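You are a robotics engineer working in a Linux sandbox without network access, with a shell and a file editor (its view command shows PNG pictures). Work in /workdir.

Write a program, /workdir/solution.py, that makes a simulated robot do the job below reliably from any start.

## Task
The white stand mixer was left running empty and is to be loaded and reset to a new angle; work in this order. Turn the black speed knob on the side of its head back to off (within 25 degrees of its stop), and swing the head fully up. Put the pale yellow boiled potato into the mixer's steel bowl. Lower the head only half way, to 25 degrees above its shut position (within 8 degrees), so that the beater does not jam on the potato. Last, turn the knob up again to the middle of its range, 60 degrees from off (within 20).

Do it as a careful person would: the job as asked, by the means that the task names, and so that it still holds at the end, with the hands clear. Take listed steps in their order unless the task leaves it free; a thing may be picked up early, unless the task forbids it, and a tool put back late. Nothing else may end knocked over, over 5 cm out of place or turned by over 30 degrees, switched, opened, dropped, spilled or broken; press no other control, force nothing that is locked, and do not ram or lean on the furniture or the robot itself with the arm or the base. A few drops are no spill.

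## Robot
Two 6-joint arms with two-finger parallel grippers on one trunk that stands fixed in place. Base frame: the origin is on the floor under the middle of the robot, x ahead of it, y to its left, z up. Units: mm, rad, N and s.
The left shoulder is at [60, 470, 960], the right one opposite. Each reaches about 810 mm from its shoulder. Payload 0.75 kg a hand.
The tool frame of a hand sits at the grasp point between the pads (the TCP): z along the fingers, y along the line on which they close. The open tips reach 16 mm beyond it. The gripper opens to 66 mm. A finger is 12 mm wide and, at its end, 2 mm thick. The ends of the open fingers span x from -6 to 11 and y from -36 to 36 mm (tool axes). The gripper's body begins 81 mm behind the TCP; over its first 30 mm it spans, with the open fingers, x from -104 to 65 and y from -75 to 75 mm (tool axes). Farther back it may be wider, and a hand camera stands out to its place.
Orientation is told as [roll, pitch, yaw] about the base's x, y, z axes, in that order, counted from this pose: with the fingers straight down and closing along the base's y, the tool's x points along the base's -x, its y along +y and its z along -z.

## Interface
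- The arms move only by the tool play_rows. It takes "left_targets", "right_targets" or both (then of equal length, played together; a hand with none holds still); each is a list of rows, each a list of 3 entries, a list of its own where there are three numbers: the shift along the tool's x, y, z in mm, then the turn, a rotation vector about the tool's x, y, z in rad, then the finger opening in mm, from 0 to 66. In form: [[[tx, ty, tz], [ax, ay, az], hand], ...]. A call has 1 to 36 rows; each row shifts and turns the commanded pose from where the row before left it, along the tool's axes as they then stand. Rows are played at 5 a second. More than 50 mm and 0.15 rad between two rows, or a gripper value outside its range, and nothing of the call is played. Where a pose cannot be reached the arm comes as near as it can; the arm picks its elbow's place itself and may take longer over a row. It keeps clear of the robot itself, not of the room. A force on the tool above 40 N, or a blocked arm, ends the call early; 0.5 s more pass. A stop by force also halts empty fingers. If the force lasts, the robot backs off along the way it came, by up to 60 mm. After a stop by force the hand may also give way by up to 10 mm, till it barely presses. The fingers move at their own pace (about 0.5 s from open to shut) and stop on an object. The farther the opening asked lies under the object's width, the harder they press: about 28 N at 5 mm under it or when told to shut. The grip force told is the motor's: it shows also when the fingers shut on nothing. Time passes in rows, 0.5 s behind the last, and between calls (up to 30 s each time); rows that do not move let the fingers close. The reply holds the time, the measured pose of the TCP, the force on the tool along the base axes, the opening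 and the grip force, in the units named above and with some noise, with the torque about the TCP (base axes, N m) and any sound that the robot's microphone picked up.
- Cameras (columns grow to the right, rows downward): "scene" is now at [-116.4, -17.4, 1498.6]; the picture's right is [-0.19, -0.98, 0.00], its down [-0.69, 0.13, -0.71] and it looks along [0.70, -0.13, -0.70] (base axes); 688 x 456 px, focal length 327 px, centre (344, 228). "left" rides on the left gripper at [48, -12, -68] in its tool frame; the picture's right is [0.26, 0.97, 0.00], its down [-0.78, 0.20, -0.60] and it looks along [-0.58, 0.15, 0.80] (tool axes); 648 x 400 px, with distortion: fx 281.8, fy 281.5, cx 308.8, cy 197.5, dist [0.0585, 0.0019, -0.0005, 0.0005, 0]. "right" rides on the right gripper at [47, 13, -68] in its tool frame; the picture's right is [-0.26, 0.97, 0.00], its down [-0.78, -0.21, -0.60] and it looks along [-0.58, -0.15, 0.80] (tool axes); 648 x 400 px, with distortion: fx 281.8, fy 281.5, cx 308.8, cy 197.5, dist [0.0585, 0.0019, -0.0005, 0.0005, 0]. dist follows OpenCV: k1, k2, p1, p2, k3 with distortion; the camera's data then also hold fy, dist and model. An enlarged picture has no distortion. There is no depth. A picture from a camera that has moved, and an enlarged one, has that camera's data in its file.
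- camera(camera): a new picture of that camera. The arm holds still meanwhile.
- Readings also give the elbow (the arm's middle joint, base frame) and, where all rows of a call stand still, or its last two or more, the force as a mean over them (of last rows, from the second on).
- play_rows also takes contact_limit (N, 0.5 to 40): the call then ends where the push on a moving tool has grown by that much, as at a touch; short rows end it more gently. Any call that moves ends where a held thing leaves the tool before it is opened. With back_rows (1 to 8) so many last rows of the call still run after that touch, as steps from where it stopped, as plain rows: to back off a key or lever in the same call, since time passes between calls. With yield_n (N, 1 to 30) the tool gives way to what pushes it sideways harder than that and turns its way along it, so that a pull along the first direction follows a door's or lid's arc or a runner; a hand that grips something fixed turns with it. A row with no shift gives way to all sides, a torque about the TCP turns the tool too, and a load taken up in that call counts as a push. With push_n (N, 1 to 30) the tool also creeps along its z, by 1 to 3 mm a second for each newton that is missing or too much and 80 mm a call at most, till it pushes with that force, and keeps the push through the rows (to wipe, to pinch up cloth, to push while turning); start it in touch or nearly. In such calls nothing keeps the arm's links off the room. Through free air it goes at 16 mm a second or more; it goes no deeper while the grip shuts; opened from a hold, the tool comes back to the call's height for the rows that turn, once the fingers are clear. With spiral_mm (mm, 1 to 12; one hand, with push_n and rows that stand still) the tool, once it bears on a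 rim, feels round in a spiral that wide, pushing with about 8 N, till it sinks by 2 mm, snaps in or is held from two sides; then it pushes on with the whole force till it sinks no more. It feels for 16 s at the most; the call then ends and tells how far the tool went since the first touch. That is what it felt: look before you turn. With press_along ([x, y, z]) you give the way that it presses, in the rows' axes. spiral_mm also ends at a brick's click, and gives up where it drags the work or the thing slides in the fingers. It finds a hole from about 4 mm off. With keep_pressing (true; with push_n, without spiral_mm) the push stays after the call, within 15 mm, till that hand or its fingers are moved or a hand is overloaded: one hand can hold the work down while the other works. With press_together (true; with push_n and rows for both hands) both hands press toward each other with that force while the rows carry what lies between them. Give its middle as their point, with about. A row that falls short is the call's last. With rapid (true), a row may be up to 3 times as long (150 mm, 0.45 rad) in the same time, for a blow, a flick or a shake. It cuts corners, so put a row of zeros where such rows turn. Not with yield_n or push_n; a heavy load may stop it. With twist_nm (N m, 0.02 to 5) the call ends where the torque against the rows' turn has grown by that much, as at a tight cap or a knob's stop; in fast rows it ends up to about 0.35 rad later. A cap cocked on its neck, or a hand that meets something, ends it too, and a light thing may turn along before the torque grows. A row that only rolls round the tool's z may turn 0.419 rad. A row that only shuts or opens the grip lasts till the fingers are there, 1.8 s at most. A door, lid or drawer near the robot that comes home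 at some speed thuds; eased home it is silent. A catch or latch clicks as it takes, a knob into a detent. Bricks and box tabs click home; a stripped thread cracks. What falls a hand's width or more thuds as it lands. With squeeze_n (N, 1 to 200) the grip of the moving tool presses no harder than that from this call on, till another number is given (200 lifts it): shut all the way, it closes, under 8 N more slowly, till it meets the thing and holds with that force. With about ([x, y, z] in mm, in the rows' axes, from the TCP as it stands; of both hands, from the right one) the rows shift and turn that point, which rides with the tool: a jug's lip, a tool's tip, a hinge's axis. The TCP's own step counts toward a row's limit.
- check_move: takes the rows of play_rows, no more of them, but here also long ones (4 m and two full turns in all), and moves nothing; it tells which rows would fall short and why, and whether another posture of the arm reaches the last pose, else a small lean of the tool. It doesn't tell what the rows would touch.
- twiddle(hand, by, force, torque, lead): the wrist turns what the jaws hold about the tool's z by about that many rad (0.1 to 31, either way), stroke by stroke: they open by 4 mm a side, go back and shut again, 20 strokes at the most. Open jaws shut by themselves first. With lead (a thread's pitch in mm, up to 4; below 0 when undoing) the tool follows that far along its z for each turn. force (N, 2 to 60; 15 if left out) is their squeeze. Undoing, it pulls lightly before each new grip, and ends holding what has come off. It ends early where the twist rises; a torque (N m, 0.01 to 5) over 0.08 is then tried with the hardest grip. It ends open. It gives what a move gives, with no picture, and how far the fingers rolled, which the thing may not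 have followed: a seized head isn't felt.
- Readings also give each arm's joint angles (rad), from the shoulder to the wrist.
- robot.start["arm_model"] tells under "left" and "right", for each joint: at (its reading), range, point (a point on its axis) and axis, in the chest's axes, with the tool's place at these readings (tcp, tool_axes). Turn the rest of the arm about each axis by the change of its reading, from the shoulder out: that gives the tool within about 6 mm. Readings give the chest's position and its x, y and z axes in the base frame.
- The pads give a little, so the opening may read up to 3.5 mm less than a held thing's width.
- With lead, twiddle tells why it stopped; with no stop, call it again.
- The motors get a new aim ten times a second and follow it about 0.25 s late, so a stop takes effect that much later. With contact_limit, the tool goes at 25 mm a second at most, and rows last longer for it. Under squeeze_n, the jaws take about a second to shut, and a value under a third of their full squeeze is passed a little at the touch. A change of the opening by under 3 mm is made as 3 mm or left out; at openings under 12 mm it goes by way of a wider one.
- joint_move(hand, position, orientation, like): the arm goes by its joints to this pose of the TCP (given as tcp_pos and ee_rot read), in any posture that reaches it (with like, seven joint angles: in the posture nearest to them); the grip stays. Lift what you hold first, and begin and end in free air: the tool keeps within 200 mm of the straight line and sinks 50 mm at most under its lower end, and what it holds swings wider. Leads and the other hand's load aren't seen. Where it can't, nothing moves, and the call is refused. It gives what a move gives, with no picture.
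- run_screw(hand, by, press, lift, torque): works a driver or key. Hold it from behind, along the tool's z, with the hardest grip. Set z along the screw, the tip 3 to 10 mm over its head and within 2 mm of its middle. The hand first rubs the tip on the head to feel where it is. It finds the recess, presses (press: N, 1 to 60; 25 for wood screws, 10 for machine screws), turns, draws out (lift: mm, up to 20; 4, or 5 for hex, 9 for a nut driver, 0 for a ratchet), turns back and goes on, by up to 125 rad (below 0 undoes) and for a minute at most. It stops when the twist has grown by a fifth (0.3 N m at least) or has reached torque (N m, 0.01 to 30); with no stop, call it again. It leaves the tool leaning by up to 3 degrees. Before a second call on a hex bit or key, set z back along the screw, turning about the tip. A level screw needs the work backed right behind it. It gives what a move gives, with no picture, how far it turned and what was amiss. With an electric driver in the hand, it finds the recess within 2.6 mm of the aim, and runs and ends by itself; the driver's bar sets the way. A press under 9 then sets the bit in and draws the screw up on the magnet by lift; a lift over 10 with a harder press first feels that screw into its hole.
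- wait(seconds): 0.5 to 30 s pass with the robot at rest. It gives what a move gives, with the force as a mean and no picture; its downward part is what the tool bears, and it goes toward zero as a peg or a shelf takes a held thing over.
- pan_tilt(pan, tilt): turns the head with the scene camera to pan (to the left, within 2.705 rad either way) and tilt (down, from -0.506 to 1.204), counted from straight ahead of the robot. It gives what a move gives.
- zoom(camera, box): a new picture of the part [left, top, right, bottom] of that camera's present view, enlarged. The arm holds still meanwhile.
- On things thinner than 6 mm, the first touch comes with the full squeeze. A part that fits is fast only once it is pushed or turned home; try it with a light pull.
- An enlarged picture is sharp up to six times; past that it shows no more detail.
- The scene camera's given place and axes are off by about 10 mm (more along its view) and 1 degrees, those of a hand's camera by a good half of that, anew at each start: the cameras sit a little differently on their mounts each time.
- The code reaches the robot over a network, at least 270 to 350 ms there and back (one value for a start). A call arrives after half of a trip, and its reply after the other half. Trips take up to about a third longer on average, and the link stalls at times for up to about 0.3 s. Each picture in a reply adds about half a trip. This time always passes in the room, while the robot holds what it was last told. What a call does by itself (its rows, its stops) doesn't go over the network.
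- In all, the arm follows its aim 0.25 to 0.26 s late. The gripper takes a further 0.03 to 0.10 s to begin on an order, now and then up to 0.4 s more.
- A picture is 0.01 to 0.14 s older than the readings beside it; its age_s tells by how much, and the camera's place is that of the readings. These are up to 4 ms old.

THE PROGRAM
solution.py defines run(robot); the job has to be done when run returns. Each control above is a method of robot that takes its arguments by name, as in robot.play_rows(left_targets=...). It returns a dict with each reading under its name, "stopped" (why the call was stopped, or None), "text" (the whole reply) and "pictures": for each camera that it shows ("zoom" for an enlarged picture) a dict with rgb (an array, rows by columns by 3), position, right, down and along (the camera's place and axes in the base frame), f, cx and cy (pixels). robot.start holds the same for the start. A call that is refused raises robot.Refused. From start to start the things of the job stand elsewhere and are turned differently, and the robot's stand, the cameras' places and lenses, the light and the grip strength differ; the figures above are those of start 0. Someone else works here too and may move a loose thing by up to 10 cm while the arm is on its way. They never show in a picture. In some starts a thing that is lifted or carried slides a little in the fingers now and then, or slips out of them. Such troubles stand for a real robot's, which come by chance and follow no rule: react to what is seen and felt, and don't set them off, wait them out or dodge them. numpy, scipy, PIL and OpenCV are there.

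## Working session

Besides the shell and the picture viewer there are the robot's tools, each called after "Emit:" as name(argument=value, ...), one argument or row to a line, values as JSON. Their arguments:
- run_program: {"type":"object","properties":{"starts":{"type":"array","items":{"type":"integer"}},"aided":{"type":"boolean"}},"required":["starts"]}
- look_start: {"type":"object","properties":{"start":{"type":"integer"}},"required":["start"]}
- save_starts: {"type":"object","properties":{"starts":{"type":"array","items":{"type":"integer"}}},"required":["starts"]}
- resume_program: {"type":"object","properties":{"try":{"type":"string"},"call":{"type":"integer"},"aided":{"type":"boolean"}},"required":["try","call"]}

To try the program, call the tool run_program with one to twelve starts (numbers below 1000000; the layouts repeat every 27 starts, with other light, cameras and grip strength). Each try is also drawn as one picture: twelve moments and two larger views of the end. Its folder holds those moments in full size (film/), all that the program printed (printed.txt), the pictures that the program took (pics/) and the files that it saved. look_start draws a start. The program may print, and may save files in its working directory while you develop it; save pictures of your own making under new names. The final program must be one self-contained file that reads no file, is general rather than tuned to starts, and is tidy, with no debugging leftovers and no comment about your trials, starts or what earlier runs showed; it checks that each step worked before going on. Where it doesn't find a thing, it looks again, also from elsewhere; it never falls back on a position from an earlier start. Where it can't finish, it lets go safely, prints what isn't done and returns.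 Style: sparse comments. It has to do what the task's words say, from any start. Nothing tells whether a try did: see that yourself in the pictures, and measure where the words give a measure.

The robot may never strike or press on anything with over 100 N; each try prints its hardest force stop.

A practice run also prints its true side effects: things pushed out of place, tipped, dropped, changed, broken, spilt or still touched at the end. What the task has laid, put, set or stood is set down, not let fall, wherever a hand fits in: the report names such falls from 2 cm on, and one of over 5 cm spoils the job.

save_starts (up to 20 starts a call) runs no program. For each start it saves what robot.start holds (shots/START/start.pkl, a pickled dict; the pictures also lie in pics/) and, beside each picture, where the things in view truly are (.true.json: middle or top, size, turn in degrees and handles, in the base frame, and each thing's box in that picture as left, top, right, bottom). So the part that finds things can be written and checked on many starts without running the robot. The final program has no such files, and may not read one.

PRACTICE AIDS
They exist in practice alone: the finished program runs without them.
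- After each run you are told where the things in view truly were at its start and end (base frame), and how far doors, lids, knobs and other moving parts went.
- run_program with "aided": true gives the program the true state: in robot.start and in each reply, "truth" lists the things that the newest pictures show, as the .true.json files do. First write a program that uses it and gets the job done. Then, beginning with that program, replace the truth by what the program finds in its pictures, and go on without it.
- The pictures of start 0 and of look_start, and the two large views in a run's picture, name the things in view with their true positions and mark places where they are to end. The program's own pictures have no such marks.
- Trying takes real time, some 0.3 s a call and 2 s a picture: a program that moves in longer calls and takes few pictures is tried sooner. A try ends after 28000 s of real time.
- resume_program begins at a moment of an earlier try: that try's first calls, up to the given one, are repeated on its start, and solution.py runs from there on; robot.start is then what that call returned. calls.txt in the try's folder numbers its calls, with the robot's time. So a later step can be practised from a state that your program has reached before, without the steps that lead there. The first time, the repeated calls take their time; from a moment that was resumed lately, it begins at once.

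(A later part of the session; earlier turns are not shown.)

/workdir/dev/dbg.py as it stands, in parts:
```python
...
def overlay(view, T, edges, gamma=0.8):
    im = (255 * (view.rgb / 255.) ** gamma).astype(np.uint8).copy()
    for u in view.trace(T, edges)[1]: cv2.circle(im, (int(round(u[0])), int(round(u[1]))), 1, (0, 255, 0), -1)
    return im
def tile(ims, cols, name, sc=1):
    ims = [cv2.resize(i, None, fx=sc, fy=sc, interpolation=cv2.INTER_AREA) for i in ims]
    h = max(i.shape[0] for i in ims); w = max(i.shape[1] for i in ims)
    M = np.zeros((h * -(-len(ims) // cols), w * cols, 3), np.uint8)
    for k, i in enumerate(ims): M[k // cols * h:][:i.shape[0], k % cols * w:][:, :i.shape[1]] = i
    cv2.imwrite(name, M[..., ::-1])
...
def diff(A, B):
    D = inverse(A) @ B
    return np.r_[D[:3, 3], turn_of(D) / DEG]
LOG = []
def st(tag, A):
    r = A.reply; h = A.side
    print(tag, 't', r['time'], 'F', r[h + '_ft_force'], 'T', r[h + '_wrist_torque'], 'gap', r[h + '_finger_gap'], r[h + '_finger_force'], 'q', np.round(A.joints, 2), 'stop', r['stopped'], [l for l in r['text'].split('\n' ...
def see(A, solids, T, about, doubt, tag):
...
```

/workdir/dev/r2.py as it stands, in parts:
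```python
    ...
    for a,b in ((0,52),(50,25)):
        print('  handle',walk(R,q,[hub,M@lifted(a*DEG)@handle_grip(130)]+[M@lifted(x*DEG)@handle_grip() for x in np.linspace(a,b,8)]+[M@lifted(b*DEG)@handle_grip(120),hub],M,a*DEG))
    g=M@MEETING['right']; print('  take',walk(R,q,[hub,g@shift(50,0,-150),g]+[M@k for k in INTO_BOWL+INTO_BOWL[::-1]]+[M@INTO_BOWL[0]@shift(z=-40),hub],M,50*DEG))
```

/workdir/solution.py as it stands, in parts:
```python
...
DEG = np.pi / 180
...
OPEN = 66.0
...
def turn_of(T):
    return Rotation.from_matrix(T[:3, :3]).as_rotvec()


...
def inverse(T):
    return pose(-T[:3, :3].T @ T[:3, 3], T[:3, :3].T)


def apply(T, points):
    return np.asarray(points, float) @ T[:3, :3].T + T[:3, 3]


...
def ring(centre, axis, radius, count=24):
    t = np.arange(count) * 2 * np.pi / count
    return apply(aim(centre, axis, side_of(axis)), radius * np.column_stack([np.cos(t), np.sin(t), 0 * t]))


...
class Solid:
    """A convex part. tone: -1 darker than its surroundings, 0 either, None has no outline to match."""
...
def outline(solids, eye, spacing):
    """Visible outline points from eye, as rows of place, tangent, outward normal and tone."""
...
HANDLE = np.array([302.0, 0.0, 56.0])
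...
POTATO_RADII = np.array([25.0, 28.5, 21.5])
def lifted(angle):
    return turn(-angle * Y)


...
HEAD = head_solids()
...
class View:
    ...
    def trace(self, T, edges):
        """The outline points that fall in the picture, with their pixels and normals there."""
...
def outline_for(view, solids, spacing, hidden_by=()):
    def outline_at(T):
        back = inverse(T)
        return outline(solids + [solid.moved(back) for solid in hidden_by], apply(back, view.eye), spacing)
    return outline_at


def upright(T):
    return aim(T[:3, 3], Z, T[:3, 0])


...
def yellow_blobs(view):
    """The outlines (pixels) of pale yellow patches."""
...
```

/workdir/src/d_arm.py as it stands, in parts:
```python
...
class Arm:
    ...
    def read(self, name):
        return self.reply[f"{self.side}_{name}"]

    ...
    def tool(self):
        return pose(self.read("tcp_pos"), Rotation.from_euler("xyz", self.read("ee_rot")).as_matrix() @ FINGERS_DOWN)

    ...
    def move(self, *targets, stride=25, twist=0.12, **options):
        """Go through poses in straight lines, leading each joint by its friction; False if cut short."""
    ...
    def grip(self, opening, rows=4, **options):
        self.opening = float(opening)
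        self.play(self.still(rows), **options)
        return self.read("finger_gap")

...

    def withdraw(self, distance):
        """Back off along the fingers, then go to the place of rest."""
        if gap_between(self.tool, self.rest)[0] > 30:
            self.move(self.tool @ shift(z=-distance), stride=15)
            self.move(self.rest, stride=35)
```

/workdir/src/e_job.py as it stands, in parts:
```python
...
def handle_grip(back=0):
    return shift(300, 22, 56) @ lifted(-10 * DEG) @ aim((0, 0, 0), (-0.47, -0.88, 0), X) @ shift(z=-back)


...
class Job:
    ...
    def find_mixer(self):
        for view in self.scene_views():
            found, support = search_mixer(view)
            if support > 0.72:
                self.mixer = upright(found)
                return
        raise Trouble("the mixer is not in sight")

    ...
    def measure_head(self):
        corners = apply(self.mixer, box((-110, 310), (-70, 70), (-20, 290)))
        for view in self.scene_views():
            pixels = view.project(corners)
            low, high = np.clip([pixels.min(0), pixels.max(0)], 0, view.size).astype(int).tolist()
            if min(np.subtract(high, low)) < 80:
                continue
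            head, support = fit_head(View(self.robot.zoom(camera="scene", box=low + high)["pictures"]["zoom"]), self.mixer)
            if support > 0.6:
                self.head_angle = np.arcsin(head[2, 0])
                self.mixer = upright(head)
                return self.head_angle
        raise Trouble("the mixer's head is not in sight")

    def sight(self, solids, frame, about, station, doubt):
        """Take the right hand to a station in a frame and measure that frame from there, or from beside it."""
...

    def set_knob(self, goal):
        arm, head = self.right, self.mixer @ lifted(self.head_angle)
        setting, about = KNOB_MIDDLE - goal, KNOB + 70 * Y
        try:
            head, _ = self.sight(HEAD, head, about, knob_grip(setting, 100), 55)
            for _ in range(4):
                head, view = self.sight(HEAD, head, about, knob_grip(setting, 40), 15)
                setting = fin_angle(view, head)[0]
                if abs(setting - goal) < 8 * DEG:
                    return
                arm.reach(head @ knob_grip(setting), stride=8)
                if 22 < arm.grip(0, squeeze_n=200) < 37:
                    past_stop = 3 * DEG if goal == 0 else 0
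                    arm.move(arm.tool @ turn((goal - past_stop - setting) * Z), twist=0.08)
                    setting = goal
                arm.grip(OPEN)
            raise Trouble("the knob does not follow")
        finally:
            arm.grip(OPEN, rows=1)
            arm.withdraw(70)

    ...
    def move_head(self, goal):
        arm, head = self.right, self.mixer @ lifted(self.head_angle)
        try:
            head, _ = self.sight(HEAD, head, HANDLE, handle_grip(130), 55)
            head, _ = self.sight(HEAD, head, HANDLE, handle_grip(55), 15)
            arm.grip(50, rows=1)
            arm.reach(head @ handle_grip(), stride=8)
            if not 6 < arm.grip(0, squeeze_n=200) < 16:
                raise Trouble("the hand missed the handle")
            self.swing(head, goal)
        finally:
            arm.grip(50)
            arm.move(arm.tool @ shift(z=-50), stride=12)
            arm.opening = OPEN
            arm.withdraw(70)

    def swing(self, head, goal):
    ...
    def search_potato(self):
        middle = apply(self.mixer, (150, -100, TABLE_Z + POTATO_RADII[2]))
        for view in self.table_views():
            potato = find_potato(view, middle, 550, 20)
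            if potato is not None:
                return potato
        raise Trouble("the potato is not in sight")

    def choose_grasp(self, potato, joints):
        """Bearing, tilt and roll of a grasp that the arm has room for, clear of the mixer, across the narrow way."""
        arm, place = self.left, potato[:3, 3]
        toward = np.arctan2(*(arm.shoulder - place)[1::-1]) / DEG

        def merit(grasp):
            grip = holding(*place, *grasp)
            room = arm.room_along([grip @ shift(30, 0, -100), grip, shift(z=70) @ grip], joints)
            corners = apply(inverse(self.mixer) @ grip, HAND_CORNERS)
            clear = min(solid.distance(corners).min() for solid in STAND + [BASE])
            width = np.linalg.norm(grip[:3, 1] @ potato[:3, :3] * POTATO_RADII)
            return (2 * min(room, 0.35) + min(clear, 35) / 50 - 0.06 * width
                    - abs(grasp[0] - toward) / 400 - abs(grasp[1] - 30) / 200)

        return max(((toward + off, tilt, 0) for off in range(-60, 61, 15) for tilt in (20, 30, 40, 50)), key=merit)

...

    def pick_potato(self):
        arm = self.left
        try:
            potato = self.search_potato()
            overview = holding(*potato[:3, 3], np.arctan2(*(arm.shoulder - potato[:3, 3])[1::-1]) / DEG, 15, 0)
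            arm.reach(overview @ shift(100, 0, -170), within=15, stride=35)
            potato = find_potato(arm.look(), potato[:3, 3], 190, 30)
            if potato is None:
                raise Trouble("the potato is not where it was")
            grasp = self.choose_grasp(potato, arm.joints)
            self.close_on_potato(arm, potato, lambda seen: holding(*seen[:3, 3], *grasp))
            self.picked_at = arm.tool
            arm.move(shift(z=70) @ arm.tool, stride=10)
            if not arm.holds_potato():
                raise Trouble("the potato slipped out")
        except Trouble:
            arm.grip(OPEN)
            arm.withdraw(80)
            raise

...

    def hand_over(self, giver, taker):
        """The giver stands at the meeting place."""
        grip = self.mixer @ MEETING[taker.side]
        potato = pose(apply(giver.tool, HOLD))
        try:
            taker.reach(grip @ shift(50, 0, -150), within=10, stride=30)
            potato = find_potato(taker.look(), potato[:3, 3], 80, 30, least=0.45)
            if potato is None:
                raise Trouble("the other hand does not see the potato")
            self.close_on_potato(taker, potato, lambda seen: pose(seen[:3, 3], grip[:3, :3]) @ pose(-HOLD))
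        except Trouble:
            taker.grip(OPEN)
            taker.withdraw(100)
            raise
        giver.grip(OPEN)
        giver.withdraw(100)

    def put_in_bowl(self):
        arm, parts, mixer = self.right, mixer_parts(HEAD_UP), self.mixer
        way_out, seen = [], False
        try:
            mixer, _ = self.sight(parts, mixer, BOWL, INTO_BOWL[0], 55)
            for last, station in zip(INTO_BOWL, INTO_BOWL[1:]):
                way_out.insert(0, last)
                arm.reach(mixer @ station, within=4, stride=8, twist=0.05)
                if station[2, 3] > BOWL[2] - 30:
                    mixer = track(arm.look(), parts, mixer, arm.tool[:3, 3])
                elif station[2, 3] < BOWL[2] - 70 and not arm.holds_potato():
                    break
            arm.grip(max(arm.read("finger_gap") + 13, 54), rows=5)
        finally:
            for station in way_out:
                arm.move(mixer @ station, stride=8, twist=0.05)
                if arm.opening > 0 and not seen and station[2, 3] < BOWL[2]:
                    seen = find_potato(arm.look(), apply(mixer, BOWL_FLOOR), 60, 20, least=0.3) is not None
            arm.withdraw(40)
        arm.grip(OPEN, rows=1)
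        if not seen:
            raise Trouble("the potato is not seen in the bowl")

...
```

```bash
cd /workdir && python3 - <<'E'
s=open('src/d_arm.py').read()
s=s.replace("def withdraw(self, distance):","def withdraw(self, distance, *via):").replace("self.move(self.rest, stride=35)","self.move(*via, self.rest, stride=35)")
open('src/d_arm.py','w').write(s)
s=open('src/e_job.py').read()
s=s.replace('''        try:
            head, _ = self.sight(HEAD, head, HANDLE, handle_grip(130), 55)
''','''        via = self.mixer @ lifted(10 * DEG) @ handle_grip(130)  # keeps the wrist from passing through straight
        try:
            arm.move(via, stride=35)
            head, _ = self.sight(HEAD, head, HANDLE, handle_grip(130), 55)
''').replace('''            arm.opening = OPEN
            arm.withdraw(70)
''','''            arm.opening = OPEN
            arm.withdraw(70, via)
''')
open('src/e_job.py','w').write(s)
E
cat > dev/hooks.py <<'E'


np.set_printoptions(precision=1, suppress=True, linewidth=200)
import pickle, traceback
REC = []
def _wrap(name, after):
    f = globals()[name]
    def g(*a, **k):
        r = f(*a, **k); after(r, *a, **k); return r
    globals()[name] = g
def _label(im, text):
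    im = cv2.resize(im, None, fx=min(648 / im.shape[1], 400 / im.shape[0]), fy=min(648 / im.shape[1], 400 / im.shape[0]), interpolation=cv2.INTER_AREA)
    cv2.putText(im, '%d %s' % (len(LOG), text), (4, 22), 0, 0.8, (255, 255, 0), 2); LOG.append(im)
def _slim(view): return {k: v for k, v in view.__dict__.items() if k not in ('image', 'screens')}, [s.points for s in view.screens]
def _locate(r, view, solids, expected, about, doubt):
    print(' #%d locate sup %.2f' % (len(LOG), r[1]), apply(inverse(expected) @ r[0], about) - about, diff(expected, r[0])[3:])
    REC.append(('locate', _slim(view), solids is HEAD, expected, about, doubt, r))
    _label(overlay(view, r[0], outline_for(view, solids, 3)(r[0])), 'locate')
def _track(r, view, solids, expected, about):
    print(' #%d track' % len(LOG), apply(inverse(r), about) - apply(inverse(expected), about), diff(expected, r)[3:])
    _label(overlay(view, r, outline_for(view, solids, 3)(r)), 'track')
def _head(r, view, mixer):
    print(' #%d head sup %.2f angle %.1f' % (len(LOG), r[1], np.arcsin(r[0][2, 0]) / DEG), diff(mixer, upright(r[0])))
    _label(overlay(view, r[0], outline_for(view, HEAD, 4)(r[0])), 'head')
def _potato(r, view, near, within, doubt, least=0.6):
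    im = view.rgb.copy()
    for rim in yellow_blobs(view):
        for u in rim.astype(int): cv2.circle(im, tuple(u.tolist()), 1, (255, 0, 0), -1)
    REC.append(('potato', _slim(view), near, within, doubt, least, r))
    if r is not None:
        s = Solid('p', 0, *(ring(z * Z, Z, np.sqrt(1 - z * z), 24) * POTATO_RADII for z in np.sin(np.linspace(-1.5, 1.5, 15))))
        for u in view.trace(r, outline([s], apply(inverse(r), view.eye), 4))[1]: cv2.circle(im, tuple(np.round(u).astype(int).tolist()), 1, (0, 0, 255), -1)
    print(' #%d potato' % len(LOG), None if r is None else (r[:3, 3], r[:3, 3] - near, round(turn_of(r)[2] / DEG)))
    _label(im, 'potato')
_wrap('locate', _locate); _wrap('track', _track); _wrap('fit_head', _head); _wrap('find_potato', _potato)
_wrap('fin_angle', lambda r, view, head: (print(' fin', np.array(r) / (DEG, 1)), REC.append(('fin', _slim(view), head, r))))
_wrap('search_mixer', lambda r, view: print(' search %.2f' % r[1], r[0][:3, 3]))
def _method(cls, name, after):
    f = getattr(cls, name)
    def g(self, *a, **k):
        r = f(self, *a, **k); after(self, r, *a, **k); return r
    setattr(cls, name, g)
PEAK = [0]
def _play(self, r, rows, **k):
    F = np.array(self.read('ft_force')); PEAK[0] = max(PEAK[0], np.linalg.norm(F))
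    heard = [l for l in self.reply['text'].split('\n') if 'heard' in l]
    if not r or heard: print('  !!' if not r else '  ..', self.side, 't', self.reply['time'], self.reply['stopped'], heard, 'F', F, 'q', np.round(self.joints, 2).tolist(), '' if r else self.reply['text'][:250].replace('\n', '|'))
_method(Arm, 'play', _play)
_method(Arm, 'grip', lambda self, r, o, **k: o == 0 and print(' grip', self.side, r, self.read('finger_force'), 't', self.reply['time']))
def _peak(name):
    def after(self, r, *a, **k):
        print('==', name, 't', max(self.right.reply['time'], self.left.reply['time']), 'peak F %.0f' % PEAK[0], '' if r is None else r, 'gaps', self.left.read('finger_gap'), self.right.read('finger_gap')); PEAK[0] = 0
    return after
for _n in ('set_knob', 'swing', 'pick_potato', 'choose_grasp', 'hand_over', 'put_in_bowl'): _method(Job, _n, _peak(_n))
_run = run
def run(robot):
    try: (MAIN if 'MAIN' in globals() else _run)(robot)
    except Exception: print(traceback.format_exc())
    if LOG: tile(LOG, 6, 'log.jpg', 0.5)
    for i, im in enumerate(LOG): cv2.imwrite('l%02d.jpg' % i, im[..., ::-1])
    pickle.dump(REC, open('rec.pkl', 'wb'))
E
cat > mk.sh <<'E'
#!/bin/bash
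cd /workdir; cat src/*.py dev/dbg.py dev/hooks.py "$@" > solution.py; python3 -m py_compile solution.py && echo built
E
chmod +x mk.sh; ./mk.sh; sed -i 's/\[hub,M@lifted(a\*DEG)@handle_grip(130)\]/[hub,M@lifted(10*DEG)@handle_grip(130),M@lifted(a*DEG)@handle_grip(130)]/; s/handle_grip(120),hub/handle_grip(120),M@lifted(10*DEG)@handle_grip(130),hub/' dev/r2.py; python3 dev/r2.py | grep handle; df -h /workdir | tail -1
```

```text
built
  handle room 0.46 seg 1 [ 1.5   0.28  0.    2.07  1.25 -1.37  0.67] step 0.27 clear 75 75
  handle room 0.50 seg 12 [ 0.53 -0.25  0.    2.61 -0.15 -0.85  0.95] step 0.27 clear 89 89
  handle room 0.42 seg 9 [ 0.76  0.31  0.    0.93  2.63 -0.74 -0.39] step 0.22 clear 75 75
  handle room 0.50 seg 2 [ 0.79  0.3   0.    0.97  2.56 -0.72 -0.35] step 0.22 clear 89 89
  handle room 0.49 seg 1 [ 1.51  0.46  0.    1.76  1.28 -1.34  0.54] step 0.23 clear 75 75
  handle room 0.60 seg 0 [ 1.49  0.3   0.    1.71  1.4  -1.23  0.47] step 0.23 clear 89 89
  handle room 0.41 seg 1 [ 1.6   0.37  0.    1.92  1.33 -1.42  0.59] step 0.27 clear 75 75
  handle room 0.46 seg 12 [ 0.45 -0.28  0.    2.65 -0.34 -0.87  0.92] step 0.27 clear 89 89
  handle room 0.45 seg 1 [ 1.6   0.55  0.    1.6   1.35 -1.39  0.45] step 0.24 clear 75 75
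  handle room 0.53 seg 0 [ 1.58  0.4   0.    1.55  1.46 -1.3   0.4 ] step 0.24 clear 89 89
/dev/vda        252G  2.1G   80G   3% /
```

Emit:
run_program(
  starts=[2],
)

```text
start 2: the program ran to its end; ended at 269 s after 132 calls; force stops 1, the hardest at 40 N; side effects: none; picture: runs/015_start2/film.png
truly, at the start (base frame, mm): stand mixer speed dial middle [539.0, -232.0, 1048.0], turned to 60.0 degrees (shut 0.0, open 120.0); stand mixer head middle [538.0, -128.0, 1046.0], turned to -0.0 degrees (shut 0.0, open 50.0); boiled potato middle [580.0, 141.0, 781.0], turned -20.0 degrees; mixer bowl middle [468.0, -84.0, 876.0], turned -135.0 degrees
truly, at the end (base frame, mm): stand mixer speed dial middle [560.0, -252.0, 1064.0], turned to 59.8 degrees (shut 0.0, open 120.0); stand mixer head middle [563.0, -153.0, 1094.0], turned to 25.7 degrees (shut 0.0, open 50.0); boiled potato middle [496.0, -90.0, 829.0], turned 135.0 degrees; mixer bowl middle [468.0, -84.0, 876.0], turned -135.0 degrees; stand mixer beater middle [464.0, -54.0, 990.0], turned to 14052.5 degrees (shut 0.0, open 180.0); stand mixer middle [530.0, -120.0, 872.0], turned -135.0 degrees
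truly, parts that move: stand mixer speed dial turns from 0 (shut) to 120 (open) degrees: 60 at the start, -0 to 62.8 on the way, 59.8 at the end; stand mixer head turns from 0 (shut) to 50 (open) degrees: -0 at the start, -0 to 50 on the way, 25.7 at the end; stand mixer beater turns from 0 (shut) to 180 (open) degrees: 5746.2 at the start, 5746.2 to 14052.5 on the way, 14052.5 at the end
 [ 1.2 -1.4  2.3] [-0.2 -0.4 -0.1]
 grip right 10.8 33.1 t 47.0
  !! right t 64.9 stopped in row 3 (right hand): the force on the tool passed its limit at 40 N (the readings are from after the stop); the commanded pose is now the measured one [] F [3.2 3.3 5.8] q [0.8, 0.13, 0.0, 1.24, 2.41, -0.66, -0.22] time: 64.9|left_tcp_pos: [299.8, 470.0, 1158.4]|left_ee_rot: [-0.002, 0.01, 0.003]|left_ft_force: [-0.3, 0.8, -0.4]|left_wrist_torque: [0.0, -0.02, 0.01]|left_finger_gap: 66.0|left_finger_force: 0.0|left_joint angles: [-0.002, -0.335, 0.0, 1.583, 0.0
== swing t 64.9 peak F 36  gaps 66.0 10.8
 #5 head sup 0.84 angle 48.6 [0.4 0.3 0.  0.  0.  0.2]
 #6 potato (array([605.6, 139.9, 785.8]), array([-13.1, 177.1,  -0.7]), 139)
 #7 potato (array([574.3, 145.6, 772. ]), array([-31.2,   5.8, -13.8]), -5)
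== choose_grasp t 82.0 peak F 18 (np.float64(117.75476834720675), 30, 0) gaps 66.0 65.8
 #8 potato (array([579.3, 143.6, 780.4]), array([ 4.9, -2.1,  8.5]), 174)
 #9 potato (array([580.2, 145.2, 780.8]), array([0.9, 1.6, 0.4]), 175)
 grip left 52.0 3.6 t 97.9
== pick_potato t 100.5 peak F 22  gaps 52.0 65.8
 #10 potato (array([ 320.3,  -13.7, 1024.7]), array([20.3, -6.6,  4.1]), 146)
 #11 potato (array([ 318.7,  -18.4, 1023.3]), array([-1.6, -4.7, -1.3]), 152)
 #12 potato (array([ 317.4,  -20.6, 1021.4]), array([-1.3, -2.2, -1.9]), -23)
 grip right 42.5 4.5 t 125.3
== hand_over t 134.4 peak F 22  gaps 66.0 42.5
 #13 locate sup 0.86 [ 2.5 10.9  5. ] [-0.9 -1.5 -2.5]
 #14 track [ 1.2 -3.1  3.9] [ 0.4  0.2 -0.3]
 #15 track [ 0.6 -3.3  2.7] [ 0.8 -0.4 -0.1]
 #16 track [ 0.8  0.7 -0.9] [-0.1  0.4  0. ]
 #17 track [-0.  -0.   1.8] [0.1 0.1 0. ]
 #18 track [-0.  -0.1 -0.9] [-0. -0. -0.]
 #19 track [ 0.  -0.  -1.1] [-0. -0. -0.]
 #20 potato (array([529.7, -59.8, 848.2]), array([35.2, 21.9, 16.9]), 29)
== put_in_bowl t 202.2 peak F 23  gaps 66.0 66.0
 #21 locate sup 0.76 [  6.7  15.  -13.3] [-0.7 -3.1  0.1]
 #22 locate sup 0.65 [-1.8 -1.2  2.5] [-0.2 -0.2 -0.6]
 grip right 10.8 33.0 t 219.7
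== swing t 230.7 peak F 18  gaps 66.0 10.8
 #23 head sup 0.75 angle 25.0 [ 0.6  1.5  0.1  0.   0.  -0.4]
 #24 locate sup 0.75 [-3.7 23.4  0.6] [ 1.5 -2.3 -1.1]
 #25 locate sup 0.84 [ 1.  -0.4 -1.6] [-1.5 -1.5  0.1]
 fin [-2.   6.3]
 grip right 29.8 33.1 t 255.0
  .. right t 258.9 None ['heard: click'] F [ 9.   0.1 -0.7] q [0.14, 0.2, 0.0, 2.0, -0.92, -0.86, 2.23] 
 #26 locate sup 0.72 [-0.5 -0.5 -0.6] [-1.9  0.7 -2.2]
 fin [59.   8.7]
== set_knob t 269.2 peak F 17  gaps 66.0 65.5
Done.
```

View /workdir/runs/015_start2/log.jpg

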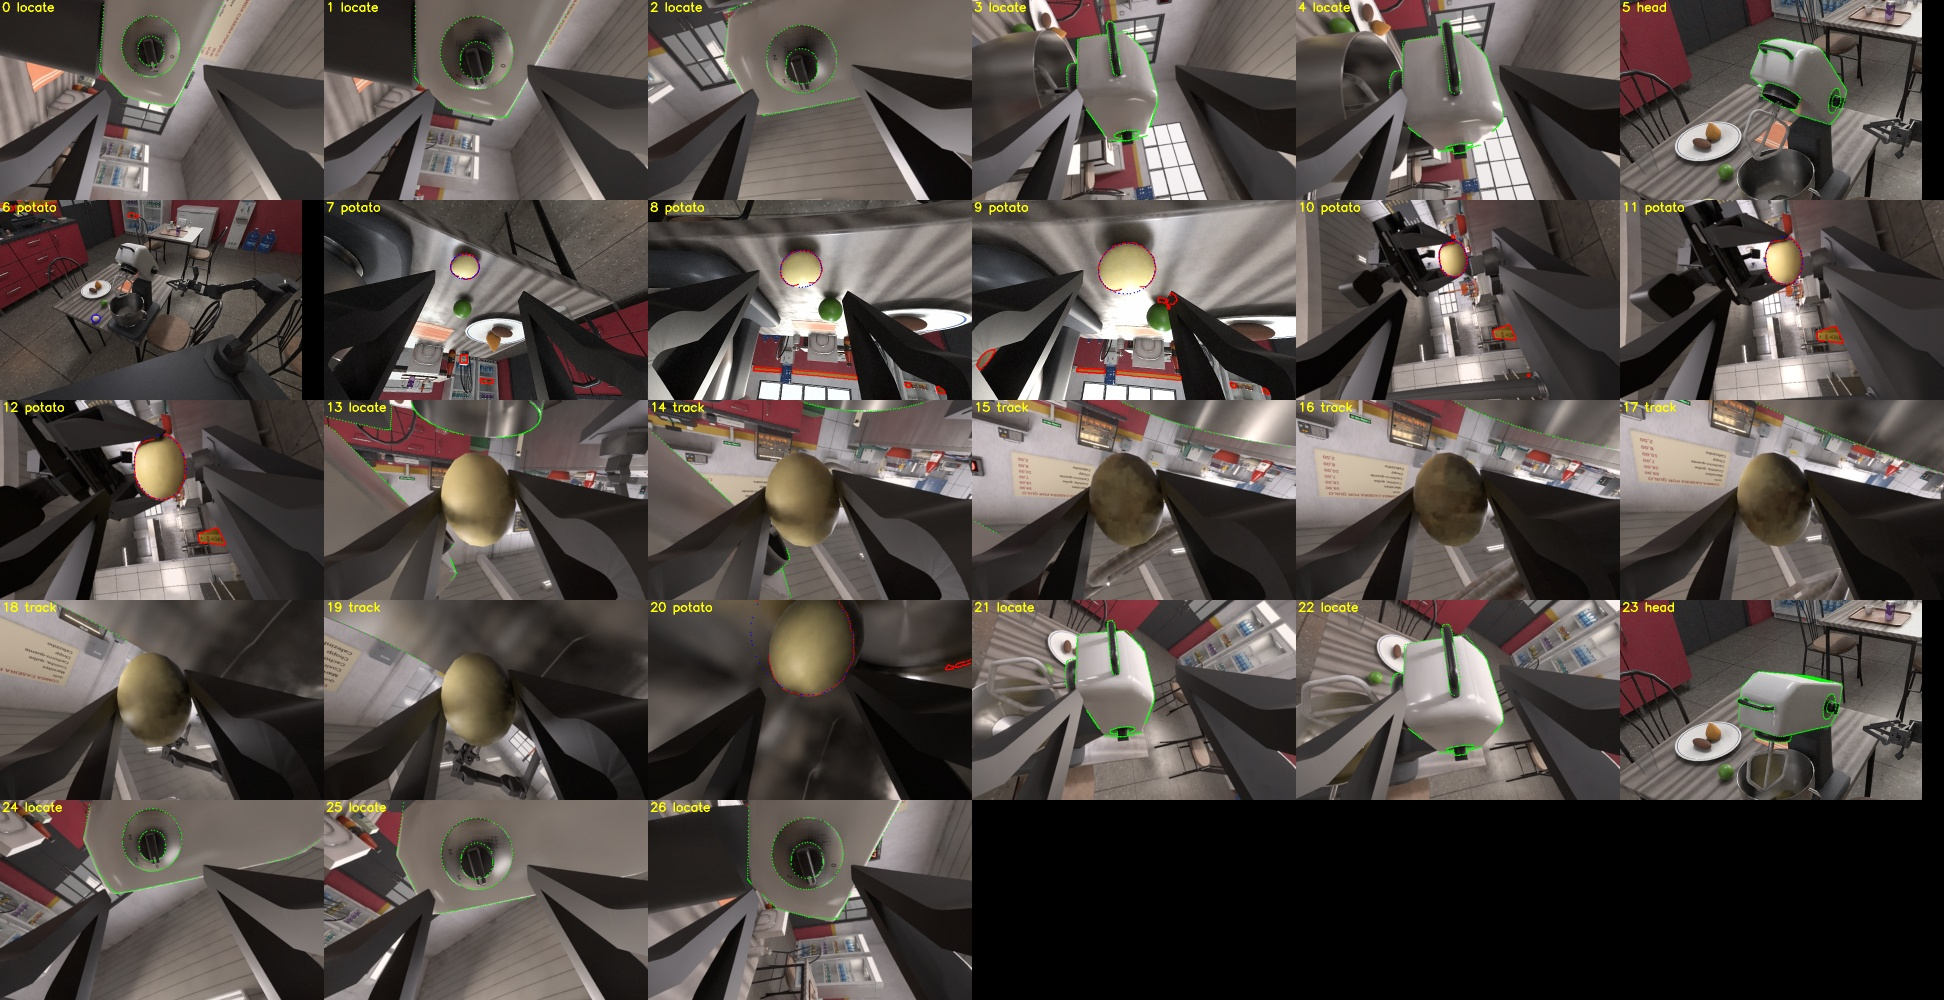

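View /workdir/runs/015_start2/film.png

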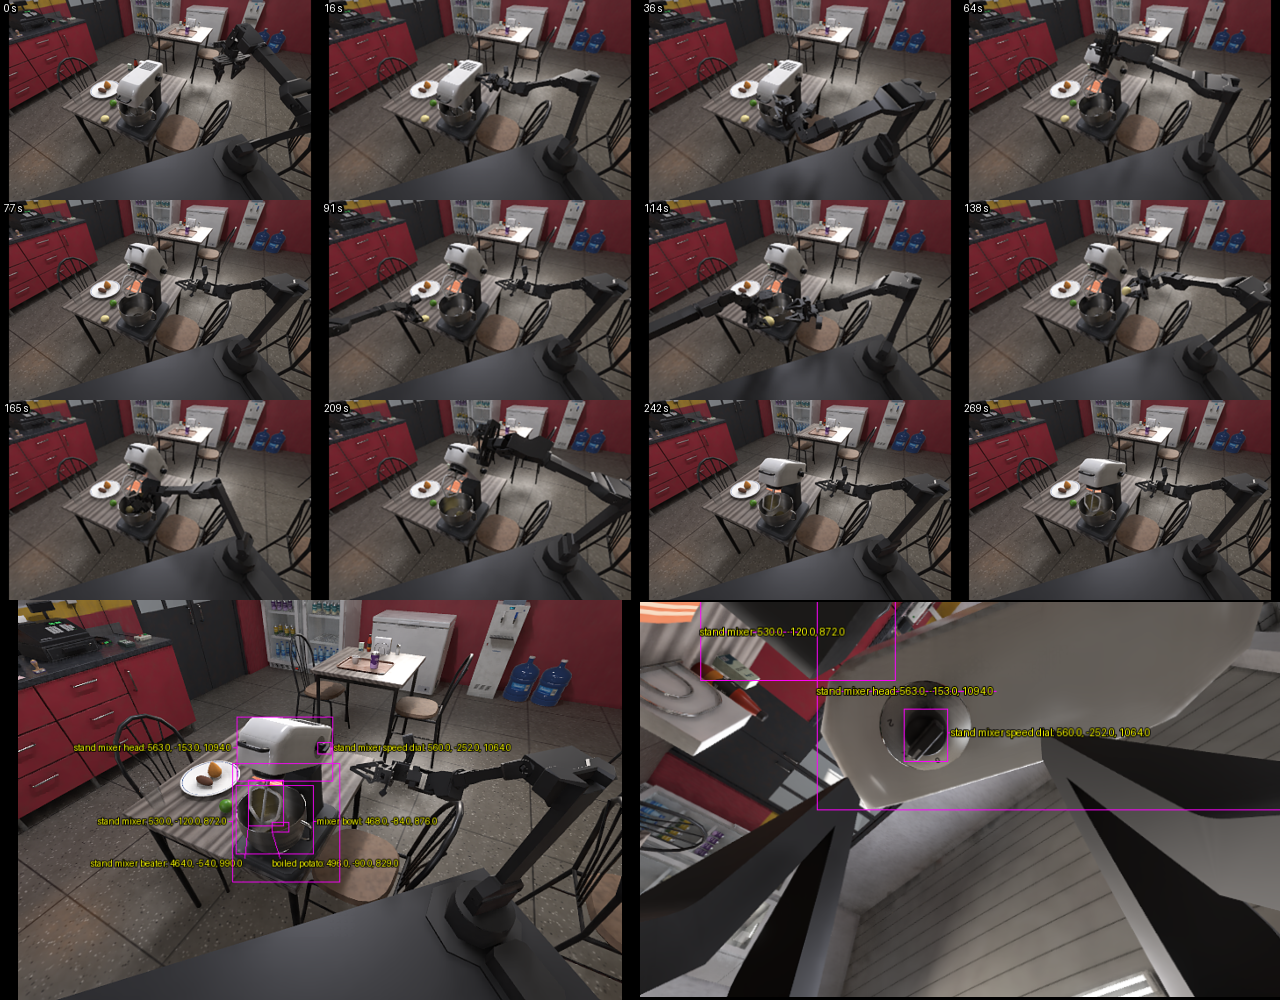

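```bash
cd /workdir; head -14 runs/015_start2/printed.txt | cut -c1-170; sed -n 18,40p runs/015_start2/calls.txt | cut -c1-160
```

```text
 search 0.92 [ 657.2 -213.5  996.9]
 #0 locate sup 0.79 [-1.2 22.  -2.7] [ 0.8 -0.3 -4. ]
 #1 locate sup 0.72 [ 2.1  2.2 -1.7] [-0.3 -1.8 -0.2]
 fin [60.   6.1]
 grip right 30.0 33.3 t 18.5
  .. right t 22.4 None ['heard: click'] F [-21.2 -11.    0.4] q [0.24, 0.18, 0.0, 2.09, -0.7, -0.83, 0.52] 
 #2 locate sup 0.78 [-0.1  0.8 -0.8] [ 0.5 -0.5  0.8]
 fin [-1.   7.5]
== set_knob t 32.0 peak F 24  gaps 66.0 66.0
 #3 locate sup 0.73 [  2.8  18.2 -19. ] [ 1.5 -0.9 -2.7]
 #4 locate sup 0.64 [ 1.2 -1.4  2.3] [-0.2 -0.4 -0.1]
 grip right 10.8 33.1 t 47.0
  !! right t 64.9 stopped in row 3 (right hand): the force on the tool passed its limit at 40 N (the readings are from after the stop); the commanded pose is now the meas
== swing t 64.9 peak F 36  gaps 66.0 10.8
18 37.9 s camera
19 40.2 s play_rows
20 40.5 s camera
21 42.3 s play_rows
22 45.0 s play_rows
23 47.0 s play_rows
24 49.5 s play_rows
25 51.7 s play_rows
26 54.2 s play_rows
27 56.6 s play_rows
28 59.1 s play_rows
29 61.6 s play_rows
30 63.6 s play_rows
31 64.9 s play_rows
32 66.9 s play_rows
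33 69.2 s play_rows
34 71.2 s play_rows
35 76.3 s play_rows
36 76.6 s camera
37 77.2 s zoom
38 78.2 s camera
39 82.0 s play_rows
40 82.4 s camera
```

```bash
cd /workdir && cat >> dev/hooks.py <<'E'
_swing = Job.swing
def _sw(self, head, goal):
    arm = self.right; mv = arm.move; p0 = apply(inverse(head), arm.tool[:3, 3]); out = []; total = [0]
    def move(T, **k):
        a = apply(inverse(head), arm.tool[:3, 3]); b = apply(inverse(head), T[:3, 3]); total[0] += np.arctan2(b[2], b[0]) - np.arctan2(a[2], a[0])
        r = mv(T, **k); p = apply(inverse(head), arm.tool[:3, 3]); t = np.arctan2(p[2], p[0]); F = np.array(arm.read('ft_force')) @ head[:3, :3]
        got = t - np.arctan2(p0[2], p0[0])
        out.append('%.1f/%.1f/%.0f,%.0f,%.0f' % ((got + self.head_angle) / DEG, (total[0] - got) / DEG, F @ (-np.sin(t), 0, np.cos(t)), F @ (np.cos(t), 0, np.sin(t)), F[1])); return r
    arm.move = move
    try: _swing(self, head, goal)
    finally: del arm.move; print(' swing', ' '.join(out))
Job.swing = _sw
_run2 = run
def run(robot):
    import io, contextlib
    buf = io.StringIO()
    with contextlib.redirect_stdout(buf): _run2(robot)
    open('full.txt', 'w').write(buf.getvalue())
    print('\n'.join(l[:210] for l in buf.getvalue().split('\n') if l and (l[0] not in ' =' or l.startswith('  !!') or l.startswith('  File') or 'thud' in l)))
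E
./mk.sh
```

```text
built
```

Emit:
run_program(
  starts=[0,1,3,5,10,17],
)

```text
start 0: the program ran to its end; ended at 310 s after 160 calls; force stops 1, the hardest at 40 N; side effects: none; picture: runs/016_start0/film.png
truly, at the start (base frame, mm): stand mixer speed dial middle [574.0, -196.0, 1048.0], turned to 60.0 degrees (shut 0.0, open 120.0); stand mixer head middle [574.0, -92.0, 1046.0], turned to -0.0 degrees (shut 0.0, open 50.0); boiled potato middle [687.0, 229.0, 781.0], turned -178.0 degrees; mixer bowl middle [503.0, -48.0, 876.0], turned -135.0 degrees
truly, at the end (base frame, mm): stand mixer speed dial middle [574.0, -196.0, 1048.0], turned to 0.0 degrees (shut 0.0, open 120.0); stand mixer head middle [574.0, -92.0, 1046.0], turned to -0.0 degrees (shut 0.0, open 50.0); boiled potato middle [687.0, 229.0, 781.0], turned -178.0 degrees; mixer bowl middle [503.0, -48.0, 876.0], turned -135.0 degrees; stand mixer beater middle [517.0, -35.0, 891.0], turned to 9865.1 degrees (shut 0.0, open 180.0); stand mixer middle [566.0, -85.0, 872.0], turned -135.0 degrees
truly, parts that move: stand mixer speed dial turns from 0 (shut) to 120 (open) degrees: 60 at the start, -0 to 60.2 on the way, 0 at the end; stand mixer head turns from 0 (shut) to 50 (open) degrees: -0 at the start, -0 to 0.6 on the way, -0 at the end; stand mixer beater turns from 0 (shut) to 180 (open) degrees: 5782.2 at the start, 5782.2 to 9865.1 on the way, 9865.1 at the end
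  !! right t 50.9 stopped in row 7 (right hand): the arm was blocked; the commanded pose is now the measured one [] F [2.  2.5 0.9] q [1.14, 0.49, 0.0, 1.52, 1.33, -0.87, 0.51] time: 50.9|left_tcp_pos: [299.9, 
  !! right t 82.9 stopped in row 6 (right hand): the arm was blocked; the commanded pose is now the measured one [] F [0.2 3.  1.4] q [1.15, 0.5, 0.0, 1.51, 1.32, -0.9, 0.51] time: 82.9|left_tcp_pos: [299.9, 47
  !! right t 113.8 stopped in row 6 (right hand): the force on the tool passed its limit at 40 N (the readings are from after the stop); the commanded pose is now the measured one [] F [5.1 5.1 1.1] q [1.15, 0.
Could not swing the head up: the head stands at -1 degrees
  !! right t 144.6 stopped in row 7 (right hand): the arm was blocked; the commanded pose is now the measured one [] F [2.1 1.8 1.6] q [1.14, 0.49, 0.0, 1.51, 1.34, -0.88, 0.51] time: 144.6|left_tcp_pos: [300.0
  !! right t 175.2 stopped in row 7 (right hand): the arm was blocked; the commanded pose is now the measured one [] F [2.7 1.9 1.1] q [1.14, 0.49, 0.0, 1.51, 1.33, -0.88, 0.51] time: 175.2|left_tcp_pos: [300.0
  !! right t 206.3 stopped in row 7 (right hand): the arm was blocked; the commanded pose is now the measured one [] F [1.4 1.4 1.1] q [1.14, 0.5, 0.0, 1.51, 1.32, -0.9, 0.52] time: 206.3|left_tcp_pos: [300.0, 
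Could not swing the head up: the head stands at -1 degrees
  !! right t 237.1 stopped in row 7 (right hand): the arm was blocked; the commanded pose is now the measured one [] F [1.9 1.4 1.2] q [1.14, 0.49, 0.0, 1.52, 1.32, -0.9, 0.52] time: 237.1|left_tcp_pos: [300.0,
  !! right t 268.2 stopped in row 7 (right hand): the arm was blocked; the commanded pose is now the measured one [] F [3.6 2.4 1.5] q [1.14, 0.49, 0.0, 1.52, 1.32, -0.89, 0.52] time: 268.2|left_tcp_pos: [300.0
  !! right t 299.2 stopped in row 7 (right hand): the arm was blocked; the commanded pose is now the measured one [] F [2.9 2.2 1.5] q [1.14, 0.49, 0.0, 1.51, 1.33, -0.89, 0.51] time: 299.2|left_tcp_pos: [300.0
Could not swing the head up: the head stands at -1 degrees
Not done: swing the head up, put the potato into the bowl, lower the head half way, turn the knob to its middle

start 1: the program ran to its end; ended at 315 s after 164 calls; force stops 0; side effects: none; picture: runs/016_start1/film.png
truly, at the start (base frame, mm): stand mixer speed dial middle [539.0, -161.0, 1048.0], turned to 60.0 degrees (shut 0.0, open 120.0); stand mixer head middle [538.0, -57.0, 1046.0], turned to -0.0 degrees (shut 0.0, open 50.0); boiled potato middle [647.0, 237.0, 781.0], turned -130.0 degrees; mixer bowl middle [468.0, -13.0, 876.0], turned -135.0 degrees
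truly, at the end (base frame, mm): stand mixer speed dial middle [539.0, -161.0, 1048.0], turned to 0.0 degrees (shut 0.0, open 120.0); stand mixer head middle [538.0, -57.0, 1046.0], turned to 0.0 degrees (shut 0.0, open 50.0); boiled potato middle [647.0, 237.0, 781.0], turned -130.0 degrees; mixer bowl middle [468.0, -13.0, 876.0], turned -135.0 degrees; stand mixer beater middle [481.0, 0.0, 891.0], turned to 10570.7 degrees (shut 0.0, open 180.0); stand mixer middle [530.0, -49.0, 872.0], turned -135.0 degrees
truly, parts that move: stand mixer speed dial turns from 0 (shut) to 120 (open) degrees: 60 at the start, -0 to 60 on the way, 0 at the end; stand mixer head turns from 0 (shut) to 50 (open) degrees: -0 at the start, -0 to 0.6 on the way, 0 at the end; stand mixer beater turns from 0 (shut) to 180 (open) degrees: 5548.2 at the start, 5548.2 to 10570.7 on the way, 10570.7 at the end
  !! right t 53.4 stopped in row 6 (right hand): the arm was blocked; the commanded pose is now the measured one [] F [ 3.5  8.5 -0.3] q [1.28, 0.58, 0.0, 1.37, 1.36, -1.0, 0.4] time: 53.4|left_tcp_pos: [300.1,
  !! right t 84.4 stopped in row 6 (right hand): the arm was blocked; the commanded pose is now the measured one [] F [ 5.3 10.3  0. ] q [1.28, 0.58, 0.0, 1.37, 1.37, -1.0, 0.39] time: 84.4|left_tcp_pos: [300.1
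  !! right t 115.1 stopped in row 5 (right hand): the arm was blocked; the commanded pose is now the measured one [] F [1.8 4.2 1.4] q [1.28, 0.58, 0.0, 1.38, 1.35, -1.01, 0.39] time: 115.1|left_tcp_pos: [300.1
Could not swing the head up: the head stands at 1 degrees
  !! right t 145.7 stopped in row 6 (right hand): the arm was blocked; the commanded pose is now the measured one [] F [1.5 4.4 0.7] q [1.28, 0.59, 0.0, 1.36, 1.37, -0.99, 0.37] time: 145.7|left_tcp_pos: [300.1
  !! right t 176.0 stopped in row 6 (right hand): the arm was blocked; the commanded pose is now the measured one [] F [3.3 7.7 0.3] q [1.27, 0.59, 0.0, 1.36, 1.36, -0.98, 0.38] time: 176.0|left_tcp_pos: [300.1
  !! right t 208.1 stopped in row 6 (right hand): the arm was blocked; the commanded pose is now the measured one [] F [3.8 8.3 0.9] q [1.28, 0.59, 0.0, 1.35, 1.38, -1.0, 0.37] time: 208.1|left_tcp_pos: [300.1,
Could not swing the head up: the head stands at 1 degrees
  !! right t 240.3 stopped in row 6 (right hand): the arm was blocked; the commanded pose is now the measured one [] F [ 0.6 -1.9  0. ] q [1.27, 0.58, 0.0, 1.36, 1.39, -0.98, 0.36] time: 240.3|left_tcp_pos: [30
  !! right t 273.1 stopped in row 6 (right hand): the arm was blocked; the commanded pose is now the measured one [] F [0.7 2.2 1.5] q [1.27, 0.58, 0.0, 1.35, 1.38, -0.99, 0.36] time: 273.1|left_tcp_pos: [300.1
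  !! right t 304.0 stopped in row 6 (right hand): the arm was blocked; the commanded pose is now the measured one [] F [2.2 5.1 1.9] q [1.28, 0.59, 0.0, 1.35, 1.37, -0.99, 0.38] time: 304.0|left_tcp_pos: [300.1
Could not swing the head up: the head stands at 1 degrees
Not done: swing the head up, put the potato into the bowl, lower the head half way, turn the knob to its middle

start 3: the program ran to its end; ended at 319 s after 162 calls; force stops 0; side effects: none; picture: runs/016_start3/film.png
truly, at the start (base frame, mm): stand mixer speed dial middle [504.0, -126.0, 1048.0], turned to 60.0 degrees (shut 0.0, open 120.0); stand mixer head middle [503.0, -22.0, 1046.0], turned to -0.0 degrees (shut 0.0, open 50.0); boiled potato middle [611.0, 301.0, 781.0], turned 102.0 degrees; mixer bowl middle [433.0, 22.0, 876.0], turned -135.0 degrees
truly, at the end (base frame, mm): stand mixer speed dial middle [502.0, -123.0, 1048.0], turned to 0.0 degrees (shut 0.0, open 120.0); stand mixer head middle [503.0, -18.0, 1046.0], turned to 0.0 degrees (shut 0.0, open 50.0); boiled potato middle [611.0, 301.0, 781.0], turned 102.0 degrees; mixer bowl middle [434.0, 27.0, 876.0], turned -136.0 degrees; stand mixer beater middle [447.0, 40.0, 891.0], turned to 9836.3 degrees (shut 0.0, open 180.0); stand mixer middle [496.0, -11.0, 872.0], turned -136.0 degrees
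truly, parts that move: stand mixer speed dial turns from 0 (shut) to 120 (open) degrees: 60 at the start, -0 to 60 on the way, 0 at the end; stand mixer head turns from 0 (shut) to 50 (open) degrees: -0 at the start, -0 to 2.2 on the way, 0 at the end; stand mixer beater turns from 0 (shut) to 180 (open) degrees: 5544.6 at the start, 5544.6 to 9836.3 on the way, 9836.3 at the end
  !! right t 52.5 stopped in row 7 (right hand): the arm was blocked; the commanded pose is now the measured one [] F [-3.  -7.7 -1.6] q [1.32, 0.66, 0.0, 1.2, 1.53, -1.03, 0.24] time: 52.5|left_tcp_pos: [300.5
  !! right t 84.8 stopped in row 7 (right hand): the arm was blocked; the commanded pose is now the measured one [] F [-2.1 -1.8  0.4] q [1.32, 0.65, 0.0, 1.22, 1.54, -1.01, 0.26] time: 84.8|left_tcp_pos: [300.
  !! right t 117.5 stopped in row 7 (right hand): the arm was blocked; the commanded pose is now the measured one [] F [-3.  -7.3 -1.1] q [1.33, 0.66, 0.0, 1.21, 1.53, -1.03, 0.26] time: 117.5|left_tcp_pos: [30
Could not swing the head up: the head stands at -1 degrees
  !! right t 151.3 stopped in row 7 (right hand): the arm was blocked; the commanded pose is now the measured one [] F [-0.1 -0.4  0.3] q [1.32, 0.67, 0.0, 1.2, 1.53, -1.03, 0.25] time: 151.3|left_tcp_pos: [300
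  !! right t 182.4 stopped in row 6 (right hand): the arm was blocked; the commanded pose is now the measured one [] F [1.3 1.6 0.5] q [1.32, 0.66, 0.0, 1.21, 1.52, -1.04, 0.26] time: 182.4|left_tcp_pos: [300.5
  !! right t 213.0 stopped in row 7 (right hand): the arm was blocked; the commanded pose is now the measured one [] F [-0.8 -0.5 -1. ] q [1.33, 0.66, 0.0, 1.21, 1.53, -1.03, 0.26] time: 213.0|left_tcp_pos: [30
Could not swing the head up: the head stands at -1 degrees
  !! right t 244.5 stopped in row 8 (right hand): the arm was blocked; the commanded pose is now the measured one [] F [0.7 6.5 0.4] q [1.32, 0.68, 0.0, 1.15, 1.55, -1.03, 0.24] time: 244.5|left_tcp_pos: [300.5
  !! right t 276.2 stopped in row 7 (right hand): the arm was blocked; the commanded pose is now the measured one [] F [-0.6 -1.5  0.3] q [1.32, 0.7, 0.0, 1.16, 1.55, -1.04, 0.22] time: 276.2|left_tcp_pos: [300
  !! right t 308.1 stopped in row 7 (right hand): the arm was blocked; the commanded pose is now the measured one [] F [ 0.6  1.7 -1. ] q [1.32, 0.69, 0.0, 1.16, 1.56, -1.04, 0.23] time: 308.1|left_tcp_pos: [30
Could not swing the head up: the head stands at -0 degrees
Not done: swing the head up, put the potato into the bowl, lower the head half way, turn the knob to its middle

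start 5: the program ran to its end; ended at 297 s after 148 calls; force stops 2, the hardest at 40 N; side effects: none; picture: runs/016_start5/film.png
truly, at the start (base frame, mm): stand mixer speed dial middle [539.0, -232.0, 1048.0], turned to 60.0 degrees (shut 0.0, open 120.0); stand mixer head middle [538.0, -128.0, 1046.0], turned to -0.0 degrees (shut 0.0, open 50.0); boiled potato middle [713.0, 185.0, 781.0], turned -102.0 degrees; mixer bowl middle [468.0, -84.0, 876.0], turned -135.0 degrees
truly, at the end (base frame, mm): stand mixer speed dial middle [555.0, -248.0, 1062.0], turned to 60.2 degrees (shut 0.0, open 120.0); stand mixer head middle [557.0, -147.0, 1086.0], turned to 20.6 degrees (shut 0.0, open 50.0); boiled potato middle [459.0, -60.0, 829.0], turned 174.0 degrees; mixer bowl middle [470.0, -80.0, 876.0], turned -139.0 degrees; stand mixer beater middle [465.0, -55.0, 970.0], turned to 14261.2 degrees (shut 0.0, open 180.0); stand mixer middle [530.0, -120.0, 872.0], turned -135.0 degrees
truly, parts that move: stand mixer speed dial turns from 0 (shut) to 120 (open) degrees: 60 at the start, -0 to 60.3 on the way, 60.2 at the end; stand mixer head turns from 0 (shut) to 50 (open) degrees: -0 at the start, -0 to 50 on the way, 20.6 at the end; stand mixer beater turns from 0 (shut) to 180 (open) degrees: 5883 at the start, 5883 to 14261.2 on the way, 14261.2 at the end
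  !! right t 62.9 stopped in row 8 (right hand): the force on the tool passed its limit at 40 N (the readings are from after the stop); the commanded pose is now the measured one [] F [3.9 2.5 4.4] q [0.92, 0.1
  !! right t 97.3 stopped in row 3 (right hand): the force on the tool passed its limit at 40 N (the readings are from after the stop); the commanded pose is now the measured one [] F [-2.4  0.   3.4] q [0.78, 
Done.

start 10: the program ran to its end; ended at 270 s after 132 calls; force stops 1, the hardest at 40 N; side effects: none; picture: runs/016_start10/film.png
truly, at the start (base frame, mm): stand mixer speed dial middle [504.0, -196.0, 1048.0], turned to 60.0 degrees (shut 0.0, open 120.0); stand mixer head middle [503.0, -92.0, 1046.0], turned to -0.0 degrees (shut 0.0, open 50.0); boiled potato middle [564.0, 197.0, 781.0], turned 46.0 degrees; mixer bowl middle [433.0, -48.0, 876.0], turned -135.0 degrees
truly, at the end (base frame, mm): stand mixer speed dial middle [522.0, -214.0, 1063.0], turned to 60.0 degrees (shut 0.0, open 120.0); stand mixer head middle [524.0, -114.0, 1089.0], turned to 22.6 degrees (shut 0.0, open 50.0); boiled potato middle [464.0, -22.0, 829.0], turned -72.0 degrees; mixer bowl middle [433.0, -48.0, 876.0], turned -135.0 degrees; stand mixer beater middle [429.0, -19.0, 978.0], turned to 14102.9 degrees (shut 0.0, open 180.0); stand mixer middle [495.0, -85.0, 872.0], turned -135.0 degrees
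truly, parts that move: stand mixer speed dial turns from 0 (shut) to 120 (open) degrees: 60 at the start, -0 to 61.7 on the way, 60 at the end; stand mixer head turns from 0 (shut) to 50 (open) degrees: -0 at the start, -0 to 50 on the way, 22.6 at the end; stand mixer beater turns from 0 (shut) to 180 (open) degrees: 5659.8 at the start, 5659.8 to 14102.9 on the way, 14102.9 at the end
  !! right t 67.0 stopped in row 2 (right hand): the force on the tool passed its limit at 40 N (the readings are from after the stop); the commanded pose is now the measured one [] F [4.8 4.9 6.2] q [0.89, 0.1
Done.

start 17: the program ran to its end; ended at 276 s after 130 calls; force stops 1, the hardest at 40 N; side effects: none; picture: runs/016_start17/film.png
truly, at the start (base frame, mm): stand mixer speed dial middle [539.0, -232.0, 1048.0], turned to 60.0 degrees (shut 0.0, open 120.0); stand mixer head middle [538.0, -128.0, 1046.0], turned to -0.0 degrees (shut 0.0, open 50.0); boiled potato middle [554.0, 130.0, 781.0], turned -135.0 degrees; mixer bowl middle [468.0, -84.0, 876.0], turned -135.0 degrees
truly, at the end (base frame, mm): stand mixer speed dial middle [559.0, -251.0, 1064.0], turned to 59.9 degrees (shut 0.0, open 120.0); stand mixer head middle [562.0, -151.0, 1092.0], turned to 24.6 degrees (shut 0.0, open 50.0); boiled potato middle [492.0, -71.0, 829.0], turned -132.0 degrees; mixer bowl middle [468.0, -82.0, 876.0], turned -133.0 degrees; stand mixer beater middle [464.0, -54.0, 986.0], turned to 14948.9 degrees (shut 0.0, open 180.0); stand mixer middle [530.0, -120.0, 872.0], turned -135.0 degrees
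truly, parts that move: stand mixer speed dial turns from 0 (shut) to 120 (open) degrees: 60 at the start, 0 to 62.3 on the way, 59.9 at the end; stand mixer head turns from 0 (shut) to 50 (open) degrees: -0 at the start, -0 to 50 on the way, 24.6 at the end; stand mixer beater turns from 0 (shut) to 180 (open) degrees: 5976.6 at the start, 5976.6 to 14948.9 on the way, 14948.9 at the end
  !! right t 67.0 stopped in row 4 (right hand): the force on the tool passed its limit at 40 N (the readings are from after the stop); the commanded pose is now the measured one [] F [2.6 0.6 2.7] q [0.79, 0.1
Done.
```

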